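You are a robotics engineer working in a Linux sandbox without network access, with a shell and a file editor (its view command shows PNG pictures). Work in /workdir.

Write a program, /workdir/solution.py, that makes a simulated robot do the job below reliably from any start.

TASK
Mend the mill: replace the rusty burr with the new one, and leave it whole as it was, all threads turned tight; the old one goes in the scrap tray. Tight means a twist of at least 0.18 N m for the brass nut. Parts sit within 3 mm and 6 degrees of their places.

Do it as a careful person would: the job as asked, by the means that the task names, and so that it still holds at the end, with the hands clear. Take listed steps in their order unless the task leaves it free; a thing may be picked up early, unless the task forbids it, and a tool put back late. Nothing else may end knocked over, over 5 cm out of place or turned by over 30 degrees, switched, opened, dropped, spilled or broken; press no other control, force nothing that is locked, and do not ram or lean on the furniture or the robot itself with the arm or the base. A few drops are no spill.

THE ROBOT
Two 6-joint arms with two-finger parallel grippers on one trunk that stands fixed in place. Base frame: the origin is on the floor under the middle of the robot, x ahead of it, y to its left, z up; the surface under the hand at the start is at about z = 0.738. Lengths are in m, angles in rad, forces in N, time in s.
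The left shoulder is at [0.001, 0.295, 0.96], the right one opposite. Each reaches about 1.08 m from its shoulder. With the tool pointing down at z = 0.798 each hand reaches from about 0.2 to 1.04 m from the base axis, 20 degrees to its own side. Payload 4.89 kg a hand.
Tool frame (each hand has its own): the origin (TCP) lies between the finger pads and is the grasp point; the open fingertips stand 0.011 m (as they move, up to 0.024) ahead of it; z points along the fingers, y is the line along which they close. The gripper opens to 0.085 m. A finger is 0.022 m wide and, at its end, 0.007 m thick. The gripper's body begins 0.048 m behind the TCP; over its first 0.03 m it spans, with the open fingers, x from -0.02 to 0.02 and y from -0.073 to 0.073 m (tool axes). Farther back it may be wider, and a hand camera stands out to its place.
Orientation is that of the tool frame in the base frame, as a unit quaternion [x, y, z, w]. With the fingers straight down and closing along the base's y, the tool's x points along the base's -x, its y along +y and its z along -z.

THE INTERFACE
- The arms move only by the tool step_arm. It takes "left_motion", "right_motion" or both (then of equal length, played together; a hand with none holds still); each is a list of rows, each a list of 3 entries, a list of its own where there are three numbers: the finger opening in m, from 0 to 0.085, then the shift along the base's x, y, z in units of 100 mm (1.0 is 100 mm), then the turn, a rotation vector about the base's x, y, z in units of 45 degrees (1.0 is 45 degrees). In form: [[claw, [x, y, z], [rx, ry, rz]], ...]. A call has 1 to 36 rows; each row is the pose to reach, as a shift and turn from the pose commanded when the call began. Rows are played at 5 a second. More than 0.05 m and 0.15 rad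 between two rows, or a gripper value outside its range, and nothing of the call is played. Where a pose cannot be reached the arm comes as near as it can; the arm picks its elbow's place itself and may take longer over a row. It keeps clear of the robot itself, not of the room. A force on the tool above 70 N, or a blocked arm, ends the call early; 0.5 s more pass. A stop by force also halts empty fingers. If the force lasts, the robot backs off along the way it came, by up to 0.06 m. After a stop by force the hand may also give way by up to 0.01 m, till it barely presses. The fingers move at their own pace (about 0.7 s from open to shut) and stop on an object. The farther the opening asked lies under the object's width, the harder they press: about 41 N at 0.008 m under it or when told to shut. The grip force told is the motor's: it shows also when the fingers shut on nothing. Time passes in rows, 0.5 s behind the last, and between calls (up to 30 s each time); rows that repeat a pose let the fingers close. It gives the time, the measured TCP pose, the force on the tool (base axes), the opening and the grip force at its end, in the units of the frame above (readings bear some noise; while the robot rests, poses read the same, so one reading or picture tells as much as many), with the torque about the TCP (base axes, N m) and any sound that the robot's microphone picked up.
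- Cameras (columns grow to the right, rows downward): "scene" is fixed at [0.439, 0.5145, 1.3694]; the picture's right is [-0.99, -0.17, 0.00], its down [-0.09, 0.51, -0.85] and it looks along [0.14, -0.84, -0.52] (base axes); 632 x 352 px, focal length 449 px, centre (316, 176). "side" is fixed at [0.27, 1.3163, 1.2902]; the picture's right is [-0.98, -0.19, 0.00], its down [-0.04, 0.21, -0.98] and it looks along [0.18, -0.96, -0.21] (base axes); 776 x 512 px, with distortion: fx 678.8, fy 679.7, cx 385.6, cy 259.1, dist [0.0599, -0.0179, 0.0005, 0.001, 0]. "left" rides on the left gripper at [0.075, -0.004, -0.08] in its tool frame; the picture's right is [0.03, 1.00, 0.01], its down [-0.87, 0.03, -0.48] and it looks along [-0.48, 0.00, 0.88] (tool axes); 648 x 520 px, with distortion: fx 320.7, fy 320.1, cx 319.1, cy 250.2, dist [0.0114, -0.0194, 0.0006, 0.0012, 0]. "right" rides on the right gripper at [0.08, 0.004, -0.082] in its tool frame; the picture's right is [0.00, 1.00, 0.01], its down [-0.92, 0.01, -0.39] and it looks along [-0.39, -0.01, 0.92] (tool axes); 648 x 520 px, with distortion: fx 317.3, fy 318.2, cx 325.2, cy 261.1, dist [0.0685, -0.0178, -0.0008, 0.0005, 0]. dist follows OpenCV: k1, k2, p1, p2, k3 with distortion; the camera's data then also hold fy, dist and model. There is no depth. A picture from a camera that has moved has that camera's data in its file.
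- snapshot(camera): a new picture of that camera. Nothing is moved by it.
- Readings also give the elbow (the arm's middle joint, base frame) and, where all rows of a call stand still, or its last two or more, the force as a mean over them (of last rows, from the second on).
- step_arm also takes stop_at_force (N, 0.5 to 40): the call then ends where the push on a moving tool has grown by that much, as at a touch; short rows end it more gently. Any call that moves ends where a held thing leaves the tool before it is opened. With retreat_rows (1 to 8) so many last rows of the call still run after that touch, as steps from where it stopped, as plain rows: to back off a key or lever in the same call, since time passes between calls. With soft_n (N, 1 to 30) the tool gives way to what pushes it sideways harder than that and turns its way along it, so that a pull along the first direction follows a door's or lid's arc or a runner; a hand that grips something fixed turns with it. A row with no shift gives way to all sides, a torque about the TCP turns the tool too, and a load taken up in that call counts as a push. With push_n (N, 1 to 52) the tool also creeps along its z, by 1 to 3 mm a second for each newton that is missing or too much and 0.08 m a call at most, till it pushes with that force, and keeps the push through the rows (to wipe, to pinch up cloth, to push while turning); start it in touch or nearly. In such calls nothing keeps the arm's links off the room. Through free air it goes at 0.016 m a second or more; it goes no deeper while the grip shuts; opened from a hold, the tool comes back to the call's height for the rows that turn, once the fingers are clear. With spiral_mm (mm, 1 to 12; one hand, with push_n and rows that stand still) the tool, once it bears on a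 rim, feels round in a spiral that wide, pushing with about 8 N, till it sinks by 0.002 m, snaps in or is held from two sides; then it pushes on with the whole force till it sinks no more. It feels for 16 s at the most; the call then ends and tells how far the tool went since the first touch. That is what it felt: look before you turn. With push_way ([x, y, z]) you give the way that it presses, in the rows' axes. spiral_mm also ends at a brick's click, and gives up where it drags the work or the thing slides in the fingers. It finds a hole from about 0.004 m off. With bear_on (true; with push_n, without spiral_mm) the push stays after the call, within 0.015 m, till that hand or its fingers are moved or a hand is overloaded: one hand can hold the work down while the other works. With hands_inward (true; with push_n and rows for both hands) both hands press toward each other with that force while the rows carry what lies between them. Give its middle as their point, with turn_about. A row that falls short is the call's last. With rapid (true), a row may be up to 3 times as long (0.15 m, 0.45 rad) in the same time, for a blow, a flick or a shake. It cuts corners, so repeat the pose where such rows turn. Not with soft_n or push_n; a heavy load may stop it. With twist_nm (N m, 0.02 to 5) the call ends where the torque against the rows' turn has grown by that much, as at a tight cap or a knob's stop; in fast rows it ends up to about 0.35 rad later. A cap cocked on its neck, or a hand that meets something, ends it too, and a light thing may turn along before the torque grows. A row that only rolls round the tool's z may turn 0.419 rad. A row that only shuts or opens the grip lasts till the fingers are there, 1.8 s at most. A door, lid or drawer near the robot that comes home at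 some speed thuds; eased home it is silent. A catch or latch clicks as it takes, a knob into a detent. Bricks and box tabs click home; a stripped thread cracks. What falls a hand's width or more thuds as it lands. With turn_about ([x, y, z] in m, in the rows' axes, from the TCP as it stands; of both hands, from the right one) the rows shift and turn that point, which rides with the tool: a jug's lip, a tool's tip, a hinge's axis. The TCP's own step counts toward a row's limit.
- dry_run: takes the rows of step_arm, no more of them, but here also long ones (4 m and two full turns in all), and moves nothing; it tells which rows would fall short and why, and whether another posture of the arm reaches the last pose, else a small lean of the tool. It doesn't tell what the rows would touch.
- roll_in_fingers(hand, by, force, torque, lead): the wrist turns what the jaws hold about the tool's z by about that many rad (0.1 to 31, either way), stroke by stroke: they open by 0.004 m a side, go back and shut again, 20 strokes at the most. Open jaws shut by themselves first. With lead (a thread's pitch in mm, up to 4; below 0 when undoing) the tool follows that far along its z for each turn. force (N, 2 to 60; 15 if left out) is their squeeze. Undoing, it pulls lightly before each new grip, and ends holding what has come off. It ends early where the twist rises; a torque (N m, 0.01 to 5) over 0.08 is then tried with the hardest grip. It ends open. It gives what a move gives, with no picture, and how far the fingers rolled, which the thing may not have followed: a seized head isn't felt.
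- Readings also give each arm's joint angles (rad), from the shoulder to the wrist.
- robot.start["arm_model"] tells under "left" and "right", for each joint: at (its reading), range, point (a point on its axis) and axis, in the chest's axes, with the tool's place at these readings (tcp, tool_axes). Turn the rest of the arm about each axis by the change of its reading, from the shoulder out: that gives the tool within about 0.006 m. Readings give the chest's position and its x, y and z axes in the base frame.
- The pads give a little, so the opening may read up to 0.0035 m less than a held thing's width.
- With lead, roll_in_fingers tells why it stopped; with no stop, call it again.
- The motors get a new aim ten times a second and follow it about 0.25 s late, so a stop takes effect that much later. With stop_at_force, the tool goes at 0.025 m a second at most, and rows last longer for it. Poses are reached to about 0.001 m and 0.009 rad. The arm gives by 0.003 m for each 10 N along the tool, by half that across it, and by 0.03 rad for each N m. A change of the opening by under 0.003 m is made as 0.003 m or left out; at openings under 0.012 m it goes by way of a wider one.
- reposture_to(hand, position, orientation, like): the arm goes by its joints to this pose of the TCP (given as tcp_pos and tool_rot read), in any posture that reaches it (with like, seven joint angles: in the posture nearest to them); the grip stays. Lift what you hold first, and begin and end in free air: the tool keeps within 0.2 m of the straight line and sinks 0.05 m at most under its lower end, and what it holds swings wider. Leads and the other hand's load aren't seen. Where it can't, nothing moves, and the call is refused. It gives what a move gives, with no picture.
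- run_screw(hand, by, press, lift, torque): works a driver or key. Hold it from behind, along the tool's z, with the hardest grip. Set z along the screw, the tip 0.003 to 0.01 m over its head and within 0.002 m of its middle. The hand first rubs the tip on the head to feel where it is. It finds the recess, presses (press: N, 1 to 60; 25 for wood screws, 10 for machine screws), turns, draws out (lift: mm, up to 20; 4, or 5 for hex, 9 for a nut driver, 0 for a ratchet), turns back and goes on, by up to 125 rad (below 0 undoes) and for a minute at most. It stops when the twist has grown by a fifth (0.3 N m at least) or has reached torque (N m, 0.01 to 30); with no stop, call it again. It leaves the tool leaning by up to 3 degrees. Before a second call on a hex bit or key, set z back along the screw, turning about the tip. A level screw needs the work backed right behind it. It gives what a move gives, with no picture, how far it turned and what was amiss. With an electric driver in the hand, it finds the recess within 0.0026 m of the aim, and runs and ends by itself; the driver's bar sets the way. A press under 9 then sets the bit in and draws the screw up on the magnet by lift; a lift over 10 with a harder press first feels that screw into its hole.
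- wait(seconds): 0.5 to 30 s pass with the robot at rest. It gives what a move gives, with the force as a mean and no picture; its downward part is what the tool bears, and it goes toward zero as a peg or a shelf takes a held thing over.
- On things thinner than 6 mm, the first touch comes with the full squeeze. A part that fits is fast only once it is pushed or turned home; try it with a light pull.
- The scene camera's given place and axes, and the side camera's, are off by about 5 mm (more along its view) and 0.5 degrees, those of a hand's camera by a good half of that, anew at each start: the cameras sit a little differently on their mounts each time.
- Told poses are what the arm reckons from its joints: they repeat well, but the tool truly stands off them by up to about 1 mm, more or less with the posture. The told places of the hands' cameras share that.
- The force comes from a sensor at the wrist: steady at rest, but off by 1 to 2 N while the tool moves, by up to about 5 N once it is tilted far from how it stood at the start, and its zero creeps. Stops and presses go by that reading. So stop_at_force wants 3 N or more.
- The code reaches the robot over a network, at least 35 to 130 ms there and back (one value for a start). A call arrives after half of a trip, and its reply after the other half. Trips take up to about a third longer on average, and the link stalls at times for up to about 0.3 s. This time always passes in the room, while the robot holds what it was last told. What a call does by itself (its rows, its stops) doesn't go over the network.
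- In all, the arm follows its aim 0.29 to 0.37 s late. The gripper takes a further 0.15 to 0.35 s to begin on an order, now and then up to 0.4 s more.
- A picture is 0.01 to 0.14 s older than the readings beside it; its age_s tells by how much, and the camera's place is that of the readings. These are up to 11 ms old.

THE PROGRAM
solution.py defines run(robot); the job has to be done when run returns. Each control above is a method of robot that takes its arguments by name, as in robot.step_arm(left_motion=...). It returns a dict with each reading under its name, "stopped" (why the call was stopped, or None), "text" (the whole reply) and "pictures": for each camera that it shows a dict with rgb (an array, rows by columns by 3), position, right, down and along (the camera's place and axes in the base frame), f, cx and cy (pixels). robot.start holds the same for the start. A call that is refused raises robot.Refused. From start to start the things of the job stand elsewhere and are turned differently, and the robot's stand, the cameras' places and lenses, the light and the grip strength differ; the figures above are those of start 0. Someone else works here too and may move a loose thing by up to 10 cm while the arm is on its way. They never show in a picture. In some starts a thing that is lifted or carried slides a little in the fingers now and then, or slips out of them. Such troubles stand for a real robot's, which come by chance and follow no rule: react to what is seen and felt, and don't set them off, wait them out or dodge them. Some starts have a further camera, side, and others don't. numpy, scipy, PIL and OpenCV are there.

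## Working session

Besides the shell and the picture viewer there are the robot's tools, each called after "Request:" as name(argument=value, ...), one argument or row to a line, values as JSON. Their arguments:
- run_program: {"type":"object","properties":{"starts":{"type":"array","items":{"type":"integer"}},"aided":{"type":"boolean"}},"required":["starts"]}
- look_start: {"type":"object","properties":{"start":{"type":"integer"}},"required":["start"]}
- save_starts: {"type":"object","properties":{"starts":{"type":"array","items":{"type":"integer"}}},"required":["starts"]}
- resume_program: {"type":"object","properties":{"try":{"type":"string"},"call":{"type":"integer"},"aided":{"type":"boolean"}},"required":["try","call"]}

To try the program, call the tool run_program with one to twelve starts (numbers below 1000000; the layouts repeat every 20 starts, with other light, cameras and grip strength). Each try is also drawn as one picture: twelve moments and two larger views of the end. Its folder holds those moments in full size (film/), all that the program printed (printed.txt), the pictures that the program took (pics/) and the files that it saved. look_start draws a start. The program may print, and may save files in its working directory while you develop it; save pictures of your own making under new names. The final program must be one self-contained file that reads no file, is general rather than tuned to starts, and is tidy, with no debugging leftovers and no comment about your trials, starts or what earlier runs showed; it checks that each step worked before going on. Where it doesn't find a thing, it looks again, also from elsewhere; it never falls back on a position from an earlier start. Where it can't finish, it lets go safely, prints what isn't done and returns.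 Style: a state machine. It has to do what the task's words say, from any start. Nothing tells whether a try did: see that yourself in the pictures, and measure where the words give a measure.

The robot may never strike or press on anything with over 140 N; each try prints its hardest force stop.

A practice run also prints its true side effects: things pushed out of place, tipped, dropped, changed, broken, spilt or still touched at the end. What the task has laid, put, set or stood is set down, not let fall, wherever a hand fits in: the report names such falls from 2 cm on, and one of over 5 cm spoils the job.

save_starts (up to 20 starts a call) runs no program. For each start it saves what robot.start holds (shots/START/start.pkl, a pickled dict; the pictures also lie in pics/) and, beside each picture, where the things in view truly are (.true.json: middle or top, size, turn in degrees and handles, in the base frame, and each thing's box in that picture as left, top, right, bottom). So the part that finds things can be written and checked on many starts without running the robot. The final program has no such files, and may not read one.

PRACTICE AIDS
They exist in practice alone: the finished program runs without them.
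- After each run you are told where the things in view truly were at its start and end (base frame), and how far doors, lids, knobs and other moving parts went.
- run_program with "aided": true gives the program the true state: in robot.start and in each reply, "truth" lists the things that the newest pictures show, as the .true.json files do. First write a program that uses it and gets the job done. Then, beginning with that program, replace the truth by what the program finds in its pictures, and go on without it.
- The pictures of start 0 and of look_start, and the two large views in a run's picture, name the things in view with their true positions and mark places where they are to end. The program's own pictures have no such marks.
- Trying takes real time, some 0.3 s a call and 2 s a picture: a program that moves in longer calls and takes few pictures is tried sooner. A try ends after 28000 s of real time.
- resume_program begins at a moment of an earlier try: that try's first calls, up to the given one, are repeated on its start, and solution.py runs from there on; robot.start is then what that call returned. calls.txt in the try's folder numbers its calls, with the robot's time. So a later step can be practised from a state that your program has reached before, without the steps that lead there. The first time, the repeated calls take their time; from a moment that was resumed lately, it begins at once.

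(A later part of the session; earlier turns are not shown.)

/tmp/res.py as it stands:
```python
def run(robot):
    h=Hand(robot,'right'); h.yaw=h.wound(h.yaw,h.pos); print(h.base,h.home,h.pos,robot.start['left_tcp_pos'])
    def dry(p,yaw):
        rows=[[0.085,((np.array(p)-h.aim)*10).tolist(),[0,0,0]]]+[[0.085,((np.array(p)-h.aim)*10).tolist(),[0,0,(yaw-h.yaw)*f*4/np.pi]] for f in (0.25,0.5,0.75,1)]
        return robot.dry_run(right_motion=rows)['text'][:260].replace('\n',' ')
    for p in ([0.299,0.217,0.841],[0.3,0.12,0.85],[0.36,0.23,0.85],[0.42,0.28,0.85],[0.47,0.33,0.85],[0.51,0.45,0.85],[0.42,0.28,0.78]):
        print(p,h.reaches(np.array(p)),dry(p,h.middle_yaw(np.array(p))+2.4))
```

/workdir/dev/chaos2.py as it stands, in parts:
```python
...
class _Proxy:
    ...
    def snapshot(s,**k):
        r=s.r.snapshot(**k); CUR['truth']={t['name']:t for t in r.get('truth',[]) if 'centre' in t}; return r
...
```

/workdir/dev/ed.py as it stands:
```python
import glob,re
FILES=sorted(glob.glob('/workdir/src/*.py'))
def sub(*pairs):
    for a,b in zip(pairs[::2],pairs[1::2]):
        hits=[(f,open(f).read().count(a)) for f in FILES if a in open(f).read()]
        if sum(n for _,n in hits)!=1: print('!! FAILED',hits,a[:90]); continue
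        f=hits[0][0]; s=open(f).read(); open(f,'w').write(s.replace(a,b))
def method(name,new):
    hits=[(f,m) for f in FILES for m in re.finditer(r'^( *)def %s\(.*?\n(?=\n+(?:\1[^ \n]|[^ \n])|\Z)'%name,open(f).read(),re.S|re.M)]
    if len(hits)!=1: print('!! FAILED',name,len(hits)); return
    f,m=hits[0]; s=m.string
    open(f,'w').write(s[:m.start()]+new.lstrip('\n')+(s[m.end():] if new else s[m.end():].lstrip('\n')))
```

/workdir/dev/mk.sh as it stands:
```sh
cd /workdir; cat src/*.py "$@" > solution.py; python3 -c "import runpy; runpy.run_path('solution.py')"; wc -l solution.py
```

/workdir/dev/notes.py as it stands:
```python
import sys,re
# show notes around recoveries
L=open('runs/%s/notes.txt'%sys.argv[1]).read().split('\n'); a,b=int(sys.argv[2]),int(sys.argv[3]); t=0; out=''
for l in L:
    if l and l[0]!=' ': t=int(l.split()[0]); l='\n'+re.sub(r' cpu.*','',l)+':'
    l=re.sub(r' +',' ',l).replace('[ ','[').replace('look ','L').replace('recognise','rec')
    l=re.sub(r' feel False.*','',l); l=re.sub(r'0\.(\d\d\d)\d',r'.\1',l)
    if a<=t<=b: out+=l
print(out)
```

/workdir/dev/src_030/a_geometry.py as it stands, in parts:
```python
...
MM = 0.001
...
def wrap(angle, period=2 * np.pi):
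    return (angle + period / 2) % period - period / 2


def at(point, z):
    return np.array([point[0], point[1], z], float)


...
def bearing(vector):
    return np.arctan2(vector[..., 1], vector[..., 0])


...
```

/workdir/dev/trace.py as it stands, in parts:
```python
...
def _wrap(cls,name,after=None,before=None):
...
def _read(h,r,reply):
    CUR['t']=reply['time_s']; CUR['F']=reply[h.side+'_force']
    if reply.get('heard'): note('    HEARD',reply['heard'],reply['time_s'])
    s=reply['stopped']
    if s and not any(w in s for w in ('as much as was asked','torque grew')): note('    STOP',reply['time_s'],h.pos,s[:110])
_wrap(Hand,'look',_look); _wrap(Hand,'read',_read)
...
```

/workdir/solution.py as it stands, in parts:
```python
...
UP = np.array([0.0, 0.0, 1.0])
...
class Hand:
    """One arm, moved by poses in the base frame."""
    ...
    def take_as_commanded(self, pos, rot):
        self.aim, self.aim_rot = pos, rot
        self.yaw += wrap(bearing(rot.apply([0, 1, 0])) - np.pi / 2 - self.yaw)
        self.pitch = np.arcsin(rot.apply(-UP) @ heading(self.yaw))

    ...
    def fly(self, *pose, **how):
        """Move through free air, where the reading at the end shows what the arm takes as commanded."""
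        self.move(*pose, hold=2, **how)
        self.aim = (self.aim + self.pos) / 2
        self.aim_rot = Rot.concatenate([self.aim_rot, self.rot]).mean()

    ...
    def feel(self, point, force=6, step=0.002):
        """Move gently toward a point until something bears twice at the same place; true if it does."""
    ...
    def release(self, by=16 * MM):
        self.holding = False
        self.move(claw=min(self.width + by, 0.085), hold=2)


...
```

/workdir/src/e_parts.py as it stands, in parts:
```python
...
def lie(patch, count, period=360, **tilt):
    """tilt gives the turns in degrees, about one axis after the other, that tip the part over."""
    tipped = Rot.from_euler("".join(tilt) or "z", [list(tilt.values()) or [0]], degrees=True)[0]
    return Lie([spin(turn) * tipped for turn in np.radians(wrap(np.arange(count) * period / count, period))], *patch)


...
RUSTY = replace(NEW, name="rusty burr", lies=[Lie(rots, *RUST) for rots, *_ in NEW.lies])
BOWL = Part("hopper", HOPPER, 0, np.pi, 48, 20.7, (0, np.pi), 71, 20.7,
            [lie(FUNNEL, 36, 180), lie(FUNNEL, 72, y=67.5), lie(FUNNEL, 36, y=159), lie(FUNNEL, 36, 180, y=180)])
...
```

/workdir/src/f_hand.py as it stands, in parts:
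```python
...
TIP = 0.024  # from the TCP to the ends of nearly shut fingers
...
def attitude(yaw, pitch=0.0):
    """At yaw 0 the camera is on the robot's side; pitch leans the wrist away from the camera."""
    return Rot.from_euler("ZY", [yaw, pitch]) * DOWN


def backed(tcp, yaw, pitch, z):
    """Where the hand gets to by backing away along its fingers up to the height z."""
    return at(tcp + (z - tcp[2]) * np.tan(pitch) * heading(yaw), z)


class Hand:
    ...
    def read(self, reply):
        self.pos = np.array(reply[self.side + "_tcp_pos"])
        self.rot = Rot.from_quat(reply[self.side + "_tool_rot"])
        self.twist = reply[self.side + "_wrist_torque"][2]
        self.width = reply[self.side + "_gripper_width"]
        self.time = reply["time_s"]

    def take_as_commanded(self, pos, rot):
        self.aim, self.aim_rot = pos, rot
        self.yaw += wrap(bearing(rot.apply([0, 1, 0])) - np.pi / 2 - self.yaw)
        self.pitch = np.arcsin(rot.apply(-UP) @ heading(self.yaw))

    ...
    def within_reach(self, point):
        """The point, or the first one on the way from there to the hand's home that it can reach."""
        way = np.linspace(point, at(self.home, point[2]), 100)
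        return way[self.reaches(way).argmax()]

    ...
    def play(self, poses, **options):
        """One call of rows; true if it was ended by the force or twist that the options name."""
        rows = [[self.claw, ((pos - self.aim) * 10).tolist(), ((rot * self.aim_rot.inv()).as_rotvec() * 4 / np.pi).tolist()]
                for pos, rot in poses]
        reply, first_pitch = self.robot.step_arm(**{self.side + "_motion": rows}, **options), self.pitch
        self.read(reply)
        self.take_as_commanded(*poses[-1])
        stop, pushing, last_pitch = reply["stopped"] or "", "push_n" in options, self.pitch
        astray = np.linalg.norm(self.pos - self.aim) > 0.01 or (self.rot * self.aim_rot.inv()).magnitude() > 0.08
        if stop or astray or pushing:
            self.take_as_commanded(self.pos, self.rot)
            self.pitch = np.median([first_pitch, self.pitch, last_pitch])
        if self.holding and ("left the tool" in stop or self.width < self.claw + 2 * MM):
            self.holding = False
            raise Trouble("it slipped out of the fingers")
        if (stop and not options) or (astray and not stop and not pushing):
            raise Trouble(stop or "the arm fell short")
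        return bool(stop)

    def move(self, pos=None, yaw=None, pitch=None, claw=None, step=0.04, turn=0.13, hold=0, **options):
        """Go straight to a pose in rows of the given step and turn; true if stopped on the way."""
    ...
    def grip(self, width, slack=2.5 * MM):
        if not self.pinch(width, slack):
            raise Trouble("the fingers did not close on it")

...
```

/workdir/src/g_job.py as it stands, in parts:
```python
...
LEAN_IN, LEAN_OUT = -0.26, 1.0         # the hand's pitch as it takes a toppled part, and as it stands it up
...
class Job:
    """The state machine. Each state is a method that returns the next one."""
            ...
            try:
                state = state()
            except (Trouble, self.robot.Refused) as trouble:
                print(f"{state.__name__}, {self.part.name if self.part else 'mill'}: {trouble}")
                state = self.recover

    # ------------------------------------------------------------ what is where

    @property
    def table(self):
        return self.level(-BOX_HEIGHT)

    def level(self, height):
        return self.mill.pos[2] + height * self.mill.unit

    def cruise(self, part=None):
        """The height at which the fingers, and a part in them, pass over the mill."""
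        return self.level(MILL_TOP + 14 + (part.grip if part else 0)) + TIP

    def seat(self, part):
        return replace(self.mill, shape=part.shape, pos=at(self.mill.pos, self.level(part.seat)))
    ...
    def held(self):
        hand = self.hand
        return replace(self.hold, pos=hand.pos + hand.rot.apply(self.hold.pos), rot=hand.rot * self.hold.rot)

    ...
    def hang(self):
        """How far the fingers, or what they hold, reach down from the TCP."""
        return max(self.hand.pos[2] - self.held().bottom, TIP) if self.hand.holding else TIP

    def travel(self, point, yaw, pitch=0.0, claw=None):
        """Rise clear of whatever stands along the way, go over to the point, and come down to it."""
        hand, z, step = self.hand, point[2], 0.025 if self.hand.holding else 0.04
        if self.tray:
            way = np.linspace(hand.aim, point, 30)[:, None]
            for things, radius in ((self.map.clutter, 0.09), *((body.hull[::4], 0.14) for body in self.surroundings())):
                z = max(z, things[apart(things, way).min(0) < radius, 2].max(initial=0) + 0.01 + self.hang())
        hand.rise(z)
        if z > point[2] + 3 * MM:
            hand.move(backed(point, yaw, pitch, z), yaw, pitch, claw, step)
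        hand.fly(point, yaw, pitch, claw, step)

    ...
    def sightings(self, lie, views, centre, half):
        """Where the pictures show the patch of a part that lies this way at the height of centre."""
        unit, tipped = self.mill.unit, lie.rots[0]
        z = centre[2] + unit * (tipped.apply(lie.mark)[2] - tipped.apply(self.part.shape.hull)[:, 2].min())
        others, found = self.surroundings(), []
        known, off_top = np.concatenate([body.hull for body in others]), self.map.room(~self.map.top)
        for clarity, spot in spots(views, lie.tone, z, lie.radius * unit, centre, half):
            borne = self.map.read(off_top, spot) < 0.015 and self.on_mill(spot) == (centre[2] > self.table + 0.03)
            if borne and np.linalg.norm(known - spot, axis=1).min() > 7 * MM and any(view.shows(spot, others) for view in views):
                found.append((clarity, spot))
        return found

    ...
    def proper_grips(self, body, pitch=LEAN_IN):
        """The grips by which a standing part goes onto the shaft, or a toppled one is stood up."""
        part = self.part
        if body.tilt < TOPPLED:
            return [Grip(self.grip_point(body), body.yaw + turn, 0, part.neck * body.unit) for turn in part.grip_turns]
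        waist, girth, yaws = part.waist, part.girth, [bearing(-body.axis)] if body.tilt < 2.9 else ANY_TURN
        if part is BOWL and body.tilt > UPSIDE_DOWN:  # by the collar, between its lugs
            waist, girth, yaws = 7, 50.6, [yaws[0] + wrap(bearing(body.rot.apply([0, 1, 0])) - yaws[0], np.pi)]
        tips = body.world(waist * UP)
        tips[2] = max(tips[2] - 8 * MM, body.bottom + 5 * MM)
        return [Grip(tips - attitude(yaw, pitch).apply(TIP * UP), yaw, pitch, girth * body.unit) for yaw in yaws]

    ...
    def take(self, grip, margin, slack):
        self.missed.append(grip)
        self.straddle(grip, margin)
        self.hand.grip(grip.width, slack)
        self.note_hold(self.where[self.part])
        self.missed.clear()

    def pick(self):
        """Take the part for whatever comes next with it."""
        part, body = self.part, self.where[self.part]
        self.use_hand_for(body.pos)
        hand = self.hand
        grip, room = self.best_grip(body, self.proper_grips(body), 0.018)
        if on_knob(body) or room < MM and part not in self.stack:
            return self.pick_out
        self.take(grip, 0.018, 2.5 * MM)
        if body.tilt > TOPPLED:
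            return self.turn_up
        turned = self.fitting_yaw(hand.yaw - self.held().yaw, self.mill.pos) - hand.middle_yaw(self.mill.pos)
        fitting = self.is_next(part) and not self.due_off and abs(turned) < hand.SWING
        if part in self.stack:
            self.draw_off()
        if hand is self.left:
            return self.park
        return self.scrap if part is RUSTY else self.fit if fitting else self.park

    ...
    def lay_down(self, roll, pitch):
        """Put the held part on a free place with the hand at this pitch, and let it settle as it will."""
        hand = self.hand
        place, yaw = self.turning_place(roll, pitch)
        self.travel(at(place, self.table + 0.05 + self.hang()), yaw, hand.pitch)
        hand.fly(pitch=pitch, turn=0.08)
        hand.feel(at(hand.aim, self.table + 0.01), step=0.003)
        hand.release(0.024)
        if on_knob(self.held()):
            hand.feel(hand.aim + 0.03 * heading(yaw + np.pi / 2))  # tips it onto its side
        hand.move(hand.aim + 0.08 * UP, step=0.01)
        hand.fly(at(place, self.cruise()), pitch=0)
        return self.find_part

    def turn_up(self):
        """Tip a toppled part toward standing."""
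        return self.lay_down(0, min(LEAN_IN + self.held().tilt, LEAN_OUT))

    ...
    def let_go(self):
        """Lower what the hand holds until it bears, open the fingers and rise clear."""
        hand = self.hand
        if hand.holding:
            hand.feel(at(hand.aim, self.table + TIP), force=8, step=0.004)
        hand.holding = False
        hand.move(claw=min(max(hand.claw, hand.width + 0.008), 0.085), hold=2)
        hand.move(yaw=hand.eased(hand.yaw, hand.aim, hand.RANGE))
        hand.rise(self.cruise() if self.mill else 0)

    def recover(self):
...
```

```bash
cd /workdir/dev && python3 - <<'E'
from ed import *
sub("self.map.read(off_top, spot) < 0.015 and","self.map.read(off_top, spot) < max(lie.radius, 15) * MM and")
E
cd .. && cat > /tmp/t4.py <<'E'

TRIES=4
_ch=Job.choose
def choose(J):
    if J.part is BOWL and BOWL in J.where and J.where[BOWL].tilt<0.3: print('STANDING'); return None
    return _ch(J)
Job.choose=choose
E
python3 dev/mkres.py 030_start24 32 find_part /tmp/t4.py
```

```text
1597 solution.py
call 184 407.3
```

Request:
resume_program(
  try="030_start24",
  call=184,
)

```text
start 24: the program ran to its end; ended at 794 s after 168 calls; force stops 0; side effects: none; picture: runs/032_start24/film.png
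truly, at the start (base frame, m): new burr middle [0.405, 0.17, 0.767], turned -87.0 degrees; hopper middle [0.562, 0.143, 0.859], turned -76.0 degrees; iron crank middle [0.573, 0.099, 0.913], turned -76.0 degrees; brass nut middle [0.562, 0.143, 0.917], turned -76.0 degrees; rusty burr middle [0.562, 0.143, 0.844], turned -76.0 degrees; scrap tray top [0.692, -0.113, 0.752], turned -59.0 degrees
truly, at the end (base frame, m): new burr middle [0.562, 0.143, 0.844], turned -76.0 degrees; hopper middle [0.591, -0.154, 0.784], turned 40.0 degrees; iron crank middle [0.513, -0.092, 0.767], turned -76.0 degrees; brass nut middle [0.681, -0.342, 0.761], turned 125.0 degrees; rusty burr middle [0.694, -0.113, 0.77], turned -104.0 degrees; scrap tray top [0.692, -0.113, 0.752], turned -59.0 degrees
move_out, hopper: the arm fell short
pick, hopper: the fingers did not close on it
pick, hopper: the fingers did not close on it
pick_out, hopper: the fingers did not close on it
Not finished: the hopper is not on the mill; the crank is not on the mill; the brass nut is not on the mill; the nut has not been tightened.
```

```bash
cd /workdir; python3 dev/notes.py 032_start24 400 800 | cut -c1-420
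```

```text
407 FIND_PART hopper: L0 on_shaft None [0.07] L1 L2 L3 L4 L5 L6 L7 L8 L9 examine [.724 .206 .815] yaw -132.9 tilt 159.0 [0.12, 0.07, 0.45, 0.13, 0.48]
461 PICK rusty burr: grip [.562 .143 .874] yaw 44 pitch 0.00 w 19.5 room -0.2  width .019
496 SCRAP rusty burr: L10 tray [.694 -.113 .750] yaw 31.0 tilt 0.0 feel True [0. -0. 9.9] [-0.3, 1.0, 0.2] L11 rec [.694 -.113 .750] yaw -102.4 tilt 0.0 [0.65]
513 CHECK_SCRAP rusty burr: L12 tray [.694 -.113 .750] yaw 31.0 tilt 0.0
518 PICK new burr: grip [.405 0.171 .797] yaw 31 pitch 0.00 w 19.5 room 30.0  L13 rec [.405 .170 .746] yaw -29.7 tilt 0.0 [0.47] L14 rec [.405 .170 .746] yaw -27.9 tilt 0.0 [0.45] L15 rec [.405 .170 .746] yaw -27.1 tilt 0.0 [0.43] width .019
537 FIT new burr: L16 hold True [0.2 -0. 50.5] -> [-0.4 -0. 50.5] [.563 .144 .929] yaw -15.1 tilt 0.0 [0.5, 0.26]
559 CHECK_FIT new burr: L17 on_shaft [.562 .143 .823] yaw -66.3 tilt 0.0 [0.44]
561 PICK hopper: grip [.717 .211 .823] yaw -47 pitch -0.26 w 52.8 room -19.2 
568 PICK_OUT hopper: grip [.724 0.204 0.824 ] yaw -47 pitch 0.15 w 52.8 room -32.1 ROUGH L18 rec [.723 .207 .815] yaw -133.2 tilt 159.0 [0.47] L19 rec [.723 .207 .815] yaw -133.1 tilt 159.0 [0.44] L20 rec [.723 .207 .815] yaw -133.1 tilt 159.0 [0.42] width 0.056
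589 MOVE_OUT hopper: turning at [.522 -.256 .746] 0.00 gap 0.056
596 RECOVER hopper: feel True [-0.2 0.6 73. ] [0.7, -0.5, -2.5]
617 FIND_PART hopper: L21 L22 L23 L24 examine [.591 -.146 .815] yaw 43.0 tilt 159.0 [0.02, 0.0, 0.49, 0.14, 0.51]
644 PICK hopper: grip [.597 -0.15 .823] yaw 132 pitch -0.26 w 52.8 room 17.2  L25 rec [.591 -.147 .815] yaw 43.4 tilt 159.0 [0.51] L26 rec [.592 -.147 .815] yaw 42.5 tilt 159.0 [0.48] L27 rec [.591 -.147 .815] yaw 42.6 tilt 159.0 [0.49]
672 RECOVER hopper:
677 FIND_PART hopper: L28 L29 L30 L31 examine [.591 -.149 .815] yaw 40.5 tilt 159.0 [0.02, 0.01, 0.43, 0.15, 0.49]
698 PICK hopper: grip [.597 -.152 .823] yaw 130 pitch -0.26 w 52.8 room 6.9  L32 rec [0.592 -.149 .815] yaw 41.1 tilt 159.0 [0.5] L33 rec [.591 -.149 .815] yaw 42.2 tilt 159.0 [0.45] L34 rec [.592 -.150 .815] yaw 41.6 tilt 159.0 [0.43]
726 RECOVER hopper:
731 FIND_PART hopper: L35 L36 L37 L38 examine [.590 -.150 .815] yaw 43.3 tilt 159.0 [0.04, 0.02, 0.48, 0.17, 0.49]
752 PICK hopper: grip [.596 -.153 .823] yaw 133 pitch -0.26 w 52.8 room -4.0 
752 PICK_OUT hopper: grip [.589 -.146 0.824 ] yaw 133 pitch 0.15 w 52.8 room 19.6 ROUGH L39 rec [.590 -.150 .815] yaw 42.7 tilt 159.0 [0.46] L40 rec [.590 -.150 .815] yaw 42.6 tilt 159.0 [0.45] L41 rec [.590 -.150 .815] yaw 43.0 tilt 159.0 [0.46]
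780 RECOVER hopper:
785 GIVE_UP hopper:
```

```bash
cd /workdir/dev && python3 - <<'E'
from ed import *
sub("self.take(grip, 0.018, 2.5 * MM)","self.take(grip, 0.018, 0.12 * max(grip.width, 0.02))")
sub("hand.move(backed(point, yaw, pitch, z), yaw, pitch, claw, step)","hand.move(hand.within_reach(backed(point, yaw, pitch, z)), yaw, pitch, claw, step)")
E
cd .. && python3 dev/mkres.py 032_start24 21 find_part /tmp/t4.py; head -3 runs/032_start24/calls.txt; grep -n snapshot runs/032_start24/calls.txt | sed -n '50,58p'
```

```text
1597 solution.py
call 127 623.4
1 3.0 s step_arm
2 4.8 s step_arm
3 4.9 s snapshot
246:246 543.4 s snapshot
252:252 560.8 s snapshot
259:259 578.9 s snapshot
262:262 582.6 s snapshot
265:265 586.4 s snapshot
278:278 623.5 s snapshot
282:282 634.2 s snapshot
284:284 638.9 s snapshot
286:286 643.6 s snapshot
```

Request:
resume_program(
  try="032_start24",
  call=278,
)

```text
start 24: the program ran to its end; ended at 964 s after 152 calls; force stops 0; side effects: mill hopper on the floor; mill old burr was dropped, not set down; picture: runs/033_start24/film.png
truly, at the start (base frame, m): new burr middle [0.405, 0.17, 0.767], turned -87.0 degrees; hopper middle [0.562, 0.143, 0.859], turned -76.0 degrees; iron crank middle [0.573, 0.099, 0.913], turned -76.0 degrees; brass nut middle [0.562, 0.143, 0.917], turned -76.0 degrees; rusty burr middle [0.562, 0.143, 0.844], turned -76.0 degrees; scrap tray top [0.692, -0.113, 0.752], turned -59.0 degrees
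truly, at the end (base frame, m): new burr middle [0.562, 0.143, 0.881], turned -76.0 degrees; hopper middle [-1.142, -0.829, 0.042], turned 73.0 degrees; iron crank middle [0.513, -0.092, 0.767], turned -76.0 degrees; brass nut middle [0.681, -0.342, 0.761], turned 125.0 degrees; rusty burr middle [0.562, 0.143, 0.844], turned -76.0 degrees; scrap tray top [0.695, -0.112, 0.752], turned -60.0 degrees
turn_up, hopper: it slipped out of the fingers
Not finished: the hopper is not on the mill; the crank is not on the mill; the brass nut is not on the mill; the nut has not been tightened.
```

```bash
cd /workdir && python3 dev/notes.py 033_start24 400 800 | cut -c1-520
```

```text
616 FIND_PART hopper: L0 L1 L2 L3 L4 L5 L6 L7 L8 examine [.586 -.144 .815] yaw 44.1 tilt 159.0 [0.06, 0.01, 0.49, 0.16, 0.51]
666 PICK hopper: grip [0.593 -.147 .823] yaw 133 pitch -0.26 w 52.8 room 17.5  L9 rec [.586 -.145 .815] yaw 44.4 tilt 159.0 [0.48] L10 rec [.586 -.145 .815] yaw 40.8 tilt 159.0 [0.45] L11 rec [.586 -.145 .815] yaw 41.5 tilt 159.0 [0.45] width 0.056
695 TURN_UP hopper: turning at [.522 -.256 .746] 0.00 gap 0.031 STOP 704.8 [.521 -.256 .875] stopped in row 12 (right hand): the held thing left the tool; the commanded pose is now the measured one
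705 RECOVER hopper: HEARD thud 706.6
712 FIND_PART hopper: L12 L13 L14 L15 examine [.689 -.355 .746] yaw 50.7 tilt 0.0 [0.03, 0.01, 0.02] L16 L17 L18 L19 L20 L21 L22 examine [.229 .155 0.771 ] yaw 10.8 tilt 67.5 [-0.03, -0.04] L23 L24 L25 L26 examine None None L27 L28 L29 examine None None L30
```

```bash
cd /workdir/dev && python3 - <<'E'
from ed import *
sub('''            waist, girth, yaws = 7, 50.6, [yaws[0] + wrap(bearing(body.rot.apply([0, 1, 0])) - yaws[0], np.pi)]
''','''            to_lugs = wrap(bearing(body.rot.apply([0, 1, 0])) - yaws[0], np.pi)
            waist, girth, yaws = 10, 50.6, [yaws[0] + to_lugs - np.clip(to_lugs, -0.7, 0.7)]
''')
sub('''        self.travel(at(place, self.table + 0.05 + self.hang()), yaw, hand.pitch)
''','''        dip = min(attitude(yaw, lean).apply(self.hold.hull)[:, 2].min() for lean in np.linspace(hand.pitch, pitch, 6))
        self.travel(at(place, self.table + 0.03 + max(-dip, TIP)), yaw, hand.pitch)
''')
E
cd .. && cat >> /tmp/t4.py <<'E'
def choose(J):
    if BOWL in J.where and J.where[BOWL].tilt<0.3: print('STANDING'); return None
    J.part=BOWL; return J.pick
Job.choose=choose
E
python3 dev/mkres.py 032_start24 21 find_part /tmp/t4.py
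```

```text
1603 solution.py
call 127 623.4
```

Request:
resume_program(
  try="032_start24",
  call=278,
)

```text
start 24: the program ran to its end; ended at 961 s after 137 calls; force stops 0; side effects: mill old burr was dropped, not set down; picture: runs/034_start24/film.png
truly, at the start (base frame, m): new burr middle [0.405, 0.17, 0.767], turned -87.0 degrees; hopper middle [0.562, 0.143, 0.859], turned -76.0 degrees; iron crank middle [0.573, 0.099, 0.913], turned -76.0 degrees; brass nut middle [0.562, 0.143, 0.917], turned -76.0 degrees; rusty burr middle [0.562, 0.143, 0.844], turned -76.0 degrees; scrap tray top [0.692, -0.113, 0.752], turned -59.0 degrees
truly, at the end (base frame, m): new burr middle [0.562, 0.143, 0.881], turned -76.0 degrees; hopper middle [0.544, -0.371, 0.782], turned 52.0 degrees; iron crank middle [0.513, -0.092, 0.767], turned -76.0 degrees; brass nut middle [0.681, -0.342, 0.761], turned 125.0 degrees; rusty burr middle [0.562, 0.143, 0.844], turned -76.0 degrees; scrap tray top [0.695, -0.112, 0.752], turned -60.0 degrees
Not finished: the hopper is not on the mill; the crank is not on the mill; the brass nut is not on the mill; the nut has not been tightened.
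```

```bash
cd /workdir && python3 dev/notes.py 034_start24 400 1000 | cut -c1-420
```

```text
616 FIND_PART hopper: L0 L1 L2 L3 L4 L5 L6 L7 L8 examine [.586 -.144 .815] yaw 44.2 tilt 159.0 [0.04, -0.0, 0.48, 0.15, 0.51]
666 PICK hopper: grip [.595 -.143 .820] yaw 174 pitch -0.26 w 52.8 room 14.9  L9 rec [.586 -.145 .815] yaw 43.1 tilt 159.0 [0.5] L10 rec [.587 -.145 .815] yaw 41.9 tilt 159.0 [0.5] L11 rec [.586 -.145 .815] yaw 43.5 tilt 159.0 [0.5] width 0.056
695 TURN_UP hopper: turning at [.522 -.256 .746] 0.00 gap 0.031 feel True [1.1 -0.2 61.4] [-3.1, 1.3, -3.0] twist 0.25
720 FIND_PART hopper: L12 L13 L14 L15 examine [.537 -.250 0.771 ] yaw -179.7 tilt 67.5 [0.06, 0.03, 0.39, -0.04, 0.09, -0.0, 0.04, 0.02, 0.42]
738 PICK hopper: grip [.462 -.250 .814] yaw 0 pitch -0.26 w 21.6 room 30.0  L16 rec [0.539 -.249 0.771 ] yaw -179.6 tilt 67.5 [0.49] L17 rec [.538 -.249 0.771 ] yaw -179.5 tilt 67.5 [0.51] L18 rec [.538 -.249 0.771 ] yaw -179.7 tilt 67.5 [0.57] width .021
775 TURN_UP hopper: turning at [.562 -.296 .746] 1.40 gap 0.038 feel True [-0.3 0.8 76. ] [-1.9, 0.5, -3.5] twist 0.27
796 FIND_PART hopper: L19 L20 L21 L22 examine [.553 -.345 0.771 ] yaw 79.8 tilt 67.5 [0.07, 0.39, 0.04, 0.01, 0.44]
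817 PICK hopper: grip [.566 -.272 .814] yaw -100 pitch -0.26 w 21.6 room 30.0  L23 rec [0.554 -.347 0.771 ] yaw 80.8 tilt 67.5 [0.52] L24 rec [.554 -.347 0.771 ] yaw 80.9 tilt 67.5 [0.53] L25 rec [.555 -.348 0.771 ] yaw 82.7 tilt 67.5 [0.49] width .021
851 TURN_UP hopper: turning at [.562 -.296 .746] 1.40 gap 0.038 feel True [-0.3 0.8 76.6] [-1.8, 0.3, -3.9] twist 0.28
875 FIND_PART hopper: L26 L27 L28 L29 examine [.553 -.342 0.771 ] yaw 79.3 tilt 67.5 [0.07, 0.41, 0.03, 0.0, 0.44]
896 PICK hopper: grip [.567 -.269 .814] yaw -101 pitch -0.26 w 21.6 room 30.0  L30 rec [.554 -.344 0.771 ] yaw 80.4 tilt 67.5 [0.52] L31 rec [.554 -.344 0.771 ] yaw 80.0 tilt 67.5 [0.54] L32 rec [.554 -.343 0.771 ] yaw 79.6 tilt 67.5 [0.52] width .021
930 TURN_UP hopper: turning at [.562 -.296 .746] 1.40 gap 0.038 feel True [0.1 0.1 78.7] [-0.5, -0.2, -3.5] twist 0.24
954 GIVE_UP hopper:
```

```bash
cd /workdir && for f in $(grep -l "TURN_UP hopper" runs/*/notes.txt); do echo "== $f"; grep -A12 "TURN_UP hopper" $f | grep "TURN_UP\|feel True\|twist\|examine\|STOP\|turning" | cut -c1-110 | head -12; done | head -70
```

```text
== runs/028_start21/notes.txt
1868 TURN_UP hopper cpu 292
    turning at [ 0.6453 -0.4754  0.7461] 0.70 gap 0.032
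    feel True [ 0.2 -0.2 75. ] [-2.7, 1.7, 0.7]
    twist 0.36
    examine [ 0.6353 -0.4792  0.7461] yaw 49.2 tilt 0.0 [0.6, 0.08, 0.65]
== runs/030_start22/notes.txt
580 TURN_UP hopper cpu 77
    turning at [0.6353 0.1557 0.7386] 1.40 gap 0.044
    STOP 582.7 [ 0.5452 -0.0659  0.9885] stopped in row 4 (right hand): the held thing left the tool; the comm
    examine [ 0.5284 -0.1102  0.8151] yaw 65.5 tilt 0.0 [0.06, 0.03, 0.07]
773 TURN_UP hopper cpu 117
    turning at [0.6353 0.1557 0.7386] 1.40 gap 0.044
    STOP 775.8 [ 0.5469 -0.0721  0.9732] stopped in row 3 (right hand): the held thing left the tool; the comm
    examine [ 0.5681 -0.0699  0.8393] yaw -135.4 tilt 67.5 [0.09, 0.1, 0.09]
== runs/033_start24/notes.txt
695 TURN_UP hopper cpu 14
    turning at [ 0.5223 -0.2569  0.7465] 0.00 gap 0.031
    STOP 704.8 [ 0.5219 -0.2565  0.8752] stopped in row 12 (right hand): the held thing left the tool; the com
    examine [ 0.6893 -0.3551  0.7465] yaw 50.7 tilt 0.0 [0.03, 0.01, 0.02]
== runs/034_start24/notes.txt
695 TURN_UP hopper cpu 13
    turning at [ 0.5223 -0.2569  0.7465] 0.00 gap 0.031
    feel True [ 1.1 -0.2 61.4] [-3.1, 1.3, -3.0]
    twist 0.25
    examine [ 0.5374 -0.2503  0.771 ] yaw -179.7 tilt 67.5 [0.06, 0.03, 0.39, -0.04, 0.09, -0.0, 0.04, 0.02, 0
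775 TURN_UP hopper cpu 30
    turning at [ 0.5623 -0.2969  0.7465] 1.40 gap 0.038
    feel True [-0.3  0.8 76. ] [-1.9, 0.5, -3.5]
    twist 0.27
    examine [ 0.5535 -0.3458  0.771 ] yaw 79.8 tilt 67.5 [0.07, 0.39, 0.04, 0.01, 0.44]
851 TURN_UP hopper cpu 41
    turning at [ 0.5623 -0.2969  0.7465] 1.40 gap 0.038
```

```bash
cd /workdir && awk '$2>770 && $2<800' runs/034_start24/calls.txt; cat > /tmp/probe.py <<'E'

def run(robot):
    ims=[]
    def snap():
        p=robot.snapshot(camera='right')['pictures']['right']; ims.append(cv2.resize(np.asarray(p['rgb'])[100:520,110:540],(344,336),interpolation=cv2.INTER_AREA))
    h=Hand.__new__(Hand); h.robot=robot; h.side='right'; h.outward=-1; h.base=np.array([0.001,-0.295,0.96]); h.yaw=h.pitch=0.; h.holding=False; h.read(robot.start); h.take_as_commanded(h.pos,h.rot); h.claw=h.width-0.012
    snap(); print(h.pos,h.yaw,h.pitch,h.width)
    h.move(h.aim+0.06*UP); snap()
    h.fly(pitch=0.4,turn=0.08); snap()
    h.fly(pitch=0.92,turn=0.08); snap()
    h.feel(h.aim-0.1*UP,step=0.003); snap(); print(h.pos)
    h.release(0.024); snap()
    h.move(h.aim+0.03*UP,step=0.01); snap()
    h.move(h.aim+0.05*UP,step=0.01); snap()
    cv2.imwrite('seq.png',np.vstack([np.hstack(ims[:4]),np.hstack(ims[4:])])[...,::-1])
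E
cat src/[a-f]*.py /tmp/probe.py > solution.py
```

```text
338 770.6 s step_arm
339 772.8 s step_arm
340 772.9 s snapshot
341 775.2 s step_arm
342 777.4 s step_arm
343 780.8 s step_arm
344 785.0 s step_arm
345 788.6 s step_arm
346 789.8 s step_arm
347 791.2 s step_arm
348 793.5 s step_arm
349 796.3 s step_arm
350 797.9 s step_arm
```

Request:
resume_program(
  try="034_start24",
  call=341,
)

```text
start 24: the program crashed; ended at 774 s after 2 calls; force stops 0; side effects: mill hopper is still touched; mill old burr was dropped, not set down; picture: runs/035_start24/film.png
truly, at the start (base frame, m): new burr middle [0.405, 0.17, 0.767], turned -87.0 degrees; hopper middle [0.562, 0.143, 0.859], turned -76.0 degrees; iron crank middle [0.573, 0.099, 0.913], turned -76.0 degrees; brass nut middle [0.562, 0.143, 0.917], turned -76.0 degrees; rusty burr middle [0.562, 0.143, 0.844], turned -76.0 degrees; scrap tray top [0.692, -0.113, 0.752], turned -59.0 degrees
truly, at the end (base frame, m): new burr middle [0.562, 0.143, 0.881], turned -76.0 degrees; hopper middle [0.5, -0.266, 0.783], turned -117.0 degrees; iron crank middle [0.513, -0.092, 0.767], turned -76.0 degrees; brass nut middle [0.681, -0.342, 0.761], turned 125.0 degrees; rusty burr middle [0.562, 0.143, 0.844], turned -76.0 degrees; scrap tray top [0.695, -0.112, 0.752], turned -60.0 degrees; scrap tray middle [0.695, -0.112, 0.761], turned -60.0 degrees
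[ 0.4592 -0.2505  0.8399] 0.014653673869126305 -0.2606419029207457 0.0087
Traceback (most recent call last):
  File "solution.py", line 725, in run
    h.move(h.aim+0.06*UP); snap()
    ~~~~~~^^^^^^^^^^^^^^^
  File "solution.py", line 670, in move
    if self.play([(pose[:3], attitude(*pose[3:])) for pose in path[first:first + per_call]], **options):
       ~~~~~~~~~^^^^^^^^^^^^^^^^^^^^^^^^^^^^^^^^^^^^^^^^^^^^^^^^^^^^^^^^^^^^^^^^^^^^^^^^^^^^^^^^^^^^^^^
  File "solution.py", line 645, in play
    reply, first_pitch = self.robot.step_arm(**{self.side + "_motion": rows}, **options), self.pitch
                         ~~~~~~~~~~~~~~~~~~~^^^^^^^^^^^^^^^^^^^^^^^^^^^^^^^^^^^^^^^^^^^^
Refused: -0.003300000000000001 is not a number from 0 to 0.085
```

```bash
cd /workdir && cat > dev/seq.py <<'E'

# ---- development: pictures while a part is being stood up
SEQ=[]
def _snap(h,r,*a,**k):
    if CUR.get('state') in ('turn_up','move_out'):
        p=h.robot.snapshot(camera=h.side)['pictures'][h.side]
        im=cv2.resize(np.asarray(p['rgb'])[100:520,110:540],(230,224),interpolation=cv2.INTER_AREA).copy()
        cv2.putText(im,'%.0f p%.2f w%.1f z%.0f'%(CUR['t'],h.pitch,h.width*1e3,(h.pos[2]-CUR['job'].table)*1e3),(2,14),0,0.45,(255,0,255),1); SEQ.append(im)
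        rows=SEQ+[im*0]*(-len(SEQ)%7)
        cv2.imwrite('seq.png',np.vstack([np.hstack(rows[i:i+7]) for i in range(0,len(rows),7)])[...,::-1])
_wrap(Hand,'move',_snap)
E
sed -i 's/TRIES=4/TRIES=3/' /tmp/t4.py; python3 dev/mkres.py 032_start24 21 find_part /tmp/t4.py dev/seq.py
```

```text
1614 solution.py
call 127 623.4
```

Request:
resume_program(
  try="032_start24",
  call=278,
)

```text
start 24: the program ran to its end; ended at 879 s after 124 calls; force stops 0; side effects: mill old burr was dropped, not set down; picture: runs/036_start24/film.png
truly, at the start (base frame, m): new burr middle [0.405, 0.17, 0.767], turned -87.0 degrees; hopper middle [0.562, 0.143, 0.859], turned -76.0 degrees; iron crank middle [0.573, 0.099, 0.913], turned -76.0 degrees; brass nut middle [0.562, 0.143, 0.917], turned -76.0 degrees; rusty burr middle [0.562, 0.143, 0.844], turned -76.0 degrees; scrap tray top [0.692, -0.113, 0.752], turned -59.0 degrees
truly, at the end (base frame, m): new burr middle [0.562, 0.143, 0.881], turned -76.0 degrees; hopper middle [0.537, -0.358, 0.782], turned 43.0 degrees; iron crank middle [0.513, -0.092, 0.767], turned -76.0 degrees; brass nut middle [0.681, -0.342, 0.761], turned 125.0 degrees; rusty burr middle [0.562, 0.143, 0.844], turned -76.0 degrees; scrap tray top [0.695, -0.112, 0.752], turned -60.0 degrees
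turn_up, hopper: it slipped out of the fingers
Not finished: the hopper is not on the mill; the crank is not on the mill; the brass nut is not on the mill; the nut has not been tightened.
```

View /workdir/runs/036_start24/seq.png

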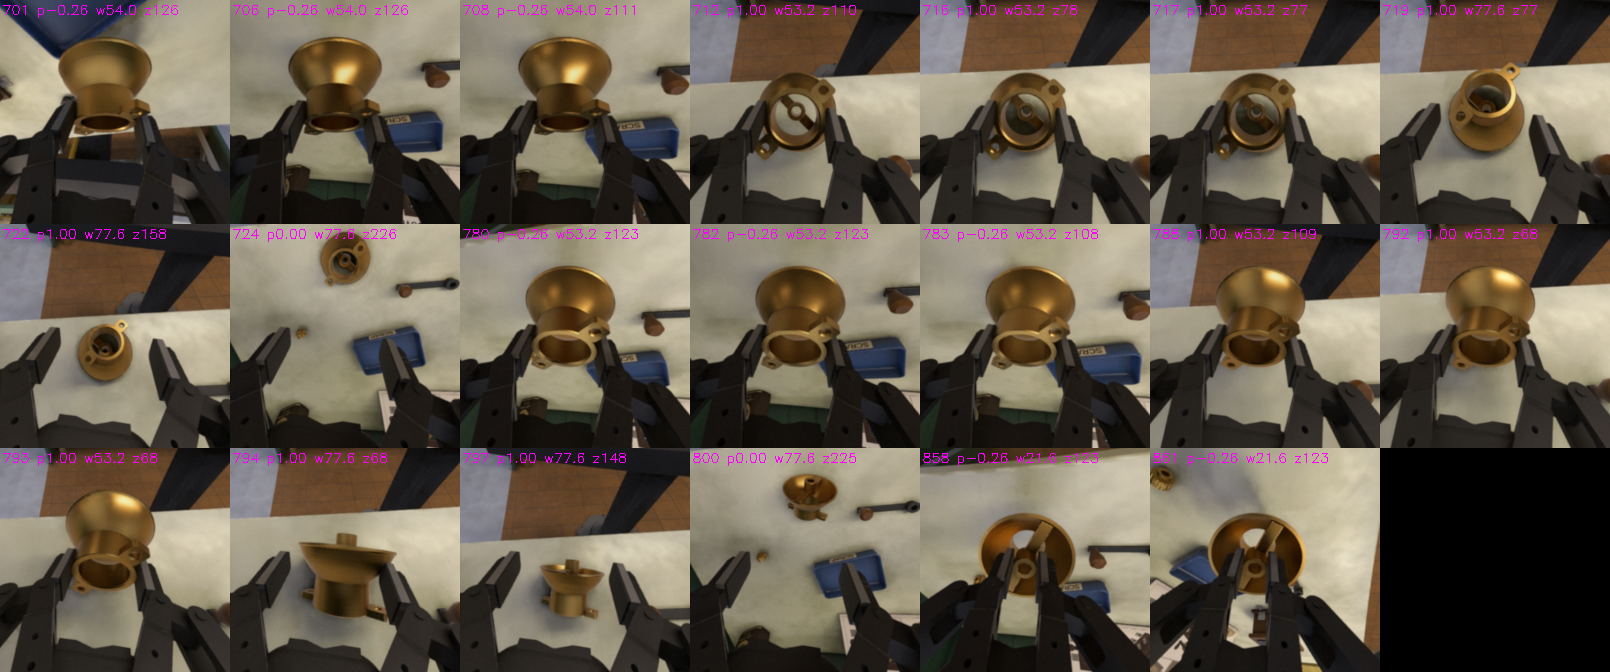

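```bash
cd /workdir && python3 dev/notes.py 036_start24 690 1000 | cut -c1-260
```

```text
699 TURN_UP hopper: turning at [.522 -.256 .746] 0.00 gap 0.031 feel True [-0.1 0.1 67.3] [-4.4, 0.9, -3.5] twist 0.2
724 FIND_PART hopper: L12 L13 L14 L15 examine [.485 -.258 .815] yaw -124.9 tilt 180.0 [0.08, -0.01, 0.1, 0.22, 0.45, 0.49]
744 PICK hopper: grip [.479 -.258 .820] yaw 0 pitch -0.26 w 52.8 room 30.0  L16 rec [.487 -0.259 .815] yaw -124.1 tilt 180.0 [0.47] L17 rec [.487 -.258 .815] yaw -124.0 tilt 180.0 [0.44] L18 rec [.485 -.258 .815] yaw -125.5 tilt 180.0 [0.5] width .053
778 TURN_UP hopper: turning at [.522 -.256 .746] 0.00 gap 0.031 feel True [-0.3 0.2 58.1] [-4.0, 1.5, -2.2] twist 0.26
800 FIND_PART hopper: L19 L20 L21 L22 examine [.537 -.246 0.771 ] yaw -176.6 tilt 67.5 [0.07, 0.05, 0.39, -0.01, 0.08, 0.06, 0.05, 0.42]
819 PICK hopper: grip [.463 -.251 .814] yaw 3 pitch -0.26 w 21.6 room 30.0  L23 rec [.539 -.245 0.771 ] yaw -174.8 tilt 67.5 [0.46] L24 rec [.539 -.245 0.771 ] yaw -175.1 tilt 67.5 [0.46] L25 rec [.539 -.246 0.771 ] yaw -176.1 tilt 67.5 [0.5] width .021
856 TURN_UP hopper: turning at [.562 -.296 .746] 1.40 gap 0.038 STOP 865.0 [.562 -.297 .869] stopped in row 15 (right hand): the held thing left the tool; the commanded pose is now the measured one
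865 RECOVER hopper:
872 GIVE_UP hopper:
```

```bash
cd /workdir/dev && python3 - <<'E'
from ed import *
sub("(0, np.pi), 71, 20.7,","(0, np.pi), 66.5, 20.7,")
E
cd ..; sed -i 's/TRIES=3/TRIES=5/' /tmp/t4.py; sed -i "s/if CUR.get('state') in ('turn_up','move_out'):/if CUR.get('state') in ('turn_up','move_out') and h.width<0.05:/" dev/seq.py; python3 dev/mkres.py 032_start24 21 find_part /tmp/t4.py dev/seq.py
```

```text
1614 solution.py
call 127 623.4
```

Request:
resume_program(
  try="032_start24",
  call=278,
)

```text
start 24: the program ran to its end; ended at 929 s after 140 calls; force stops 0; side effects: mill old burr was dropped, not set down; picture: runs/037_start24/film.png
truly, at the start (base frame, m): new burr middle [0.405, 0.17, 0.767], turned -87.0 degrees; hopper middle [0.562, 0.143, 0.859], turned -76.0 degrees; iron crank middle [0.573, 0.099, 0.913], turned -76.0 degrees; brass nut middle [0.562, 0.143, 0.917], turned -76.0 degrees; rusty burr middle [0.562, 0.143, 0.844], turned -76.0 degrees; scrap tray top [0.692, -0.113, 0.752], turned -59.0 degrees
truly, at the end (base frame, m): new burr middle [0.562, 0.143, 0.881], turned -76.0 degrees; hopper middle [0.56, -0.311, 0.782], turned -75.0 degrees; iron crank middle [0.513, -0.092, 0.767], turned -76.0 degrees; brass nut middle [0.681, -0.342, 0.761], turned 125.0 degrees; rusty burr middle [0.562, 0.143, 0.844], turned -76.0 degrees; scrap tray top [0.695, -0.112, 0.752], turned -60.0 degrees; scrap tray middle [0.695, -0.112, 0.761], turned -60.0 degrees
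turn_up, hopper: it slipped out of the fingers
turn_up, hopper: it slipped out of the fingers
STANDING
```

View /workdir/runs/037_start24/seq.png

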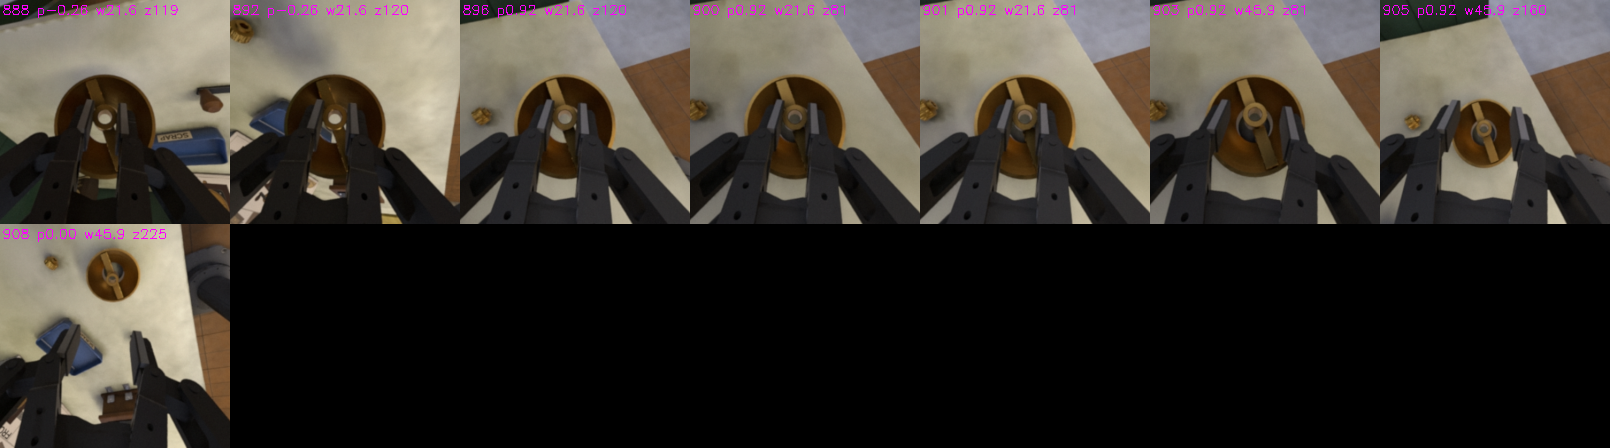

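```bash
cd /workdir && python3 dev/notes.py 037_start24 690 1000 | cut -c1-200
```

```text
695 TURN_UP hopper: turning at [.522 -.256 .746] 0.00 gap 0.031 STOP 701.8 [.538 -.233 .874] stopped in row 19 (right hand): the held thing left the tool; the commanded pose is now the measured one
702 RECOVER hopper:
706 FIND_PART hopper: L12 L13 L14 L15 examine [.543 -.241 .815] yaw 110.1 tilt 180.0 [0.06, 0.09, 0.21, 0.44, 0.5]
725 PICK hopper: grip [.537 -.241 .820] yaw 0 pitch -0.26 w 52.8 room 30.0  L16 rec [.543 -.241 .815] yaw 109.5 tilt 180.0 [0.47] L17 rec [.543 -.241 .815] yaw 109.6 tilt 180.0 [0.45] L18 rec [.544 -.
756 TURN_UP hopper: turning at [.522 -.256 .746] 0.00 gap 0.031 STOP 758.1 [.525 -.240 .869] stopped in row 3 (right hand): the held thing left the tool; the commanded pose is now the measured one
758 RECOVER hopper:
762 FIND_PART hopper: L19 L20 L21 L22 examine [.540 -.241 .815] yaw 110.9 tilt 180.0 [0.08, -0.0, 0.05, -0.04, 0.2, 0.45, 0.5]
782 PICK hopper: grip [.534 -.241 .820] yaw 0 pitch -0.26 w 52.8 room 30.0  L23 rec [.542 -.241 .815] yaw 112.0 tilt 180.0 [0.45] L24 rec [.542 -0.241 .815] yaw 112.2 tilt 180.0 [0.42] L25 rec [.540 -
816 TURN_UP hopper: turning at [.522 -.256 .746] 0.00 gap 0.031 feel True [0.1 0.3 57.5] [-2.7, 1.5, -3.7] twist 0.21
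836 FIND_PART hopper: L26 L27 L28 L29 examine [.550 -.279 0.771 ] yaw 178.0 tilt 67.5 [0.06, 0.39, 0.11, 0.03, 0.41]
855 PICK hopper: grip [.480 -.276 .812] yaw -2 pitch -0.26 w 21.6 room 30.0  L30 rec [.552 -.278 0.771 ] yaw 178.2 tilt 67.5 [0.47] L31 rec [0.553 -.278 0.771 ] yaw 178.0 tilt 67.5 [0.52] L32 rec [.55
886 TURN_UP hopper: turning at [.562 -.296 .746] 1.40 gap 0.038 feel True [-0.3 -0.1 70.7] [-1.6, 0.3, -4.4] twist 0.27
908 FIND_PART hopper: L33 L34 L35 L36 examine [.559 -.311 .746] yaw -74.6 tilt 0.0 [0.55, 0.13, 0.09, 0.05, 0.64]
```

```bash
cd /workdir/dev && python3 - <<'E'
from ed import *
sub('''        """Tip a toppled part toward standing."""
        return self.lay_down(0, min(LEAN_IN + self.held().tilt, LEAN_OUT))''','''        """Tip a toppled part toward standing. The heavy hopper swings some of the way by itself."""
        return self.lay_down(0, min(LEAN_IN + self.held().tilt - 0.3 * (self.part is BOWL), LEAN_OUT))''')
sub('''        if hand.holding:
            hand.feel(at(hand.aim, self.table + TIP), force=8, step=0.004)
        hand.holding = False
''','''        hand.holding = False
        hand.move(hold=2)
        if not hand.empty:
            hand.feel(at(hand.aim, self.table + TIP), force=8, step=0.004)
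''')
sub('''("left the tool" in stop or self.width < self.claw + 2 * MM)''','''("left the tool" in stop or self.empty)''')
sub('''    def take_as_commanded(self''','''    @property
    def empty(self):
        return self.width < self.claw + 2 * MM

    def take_as_commanded(self''')
E
cd ..; sed -i "s/note('    STOP',reply\['time_s'\],h.pos,s\[:110\])/note('    STOP',reply['time_s'],h.pos,'w %.4f claw %.4f'%(h.width,h.claw),s[:70])/" dev/trace.py; grep -n STOP dev/trace.py; sh dev/mk.sh dev/trace.py
```

```text
29:    if s and not any(w in s for w in ('as much as was asked','torque grew')): note('    STOP',reply['time_s'],h.pos,'w %.4f claw %.4f'%(h.width,h.claw),s[:70])
1583 solution.py
```

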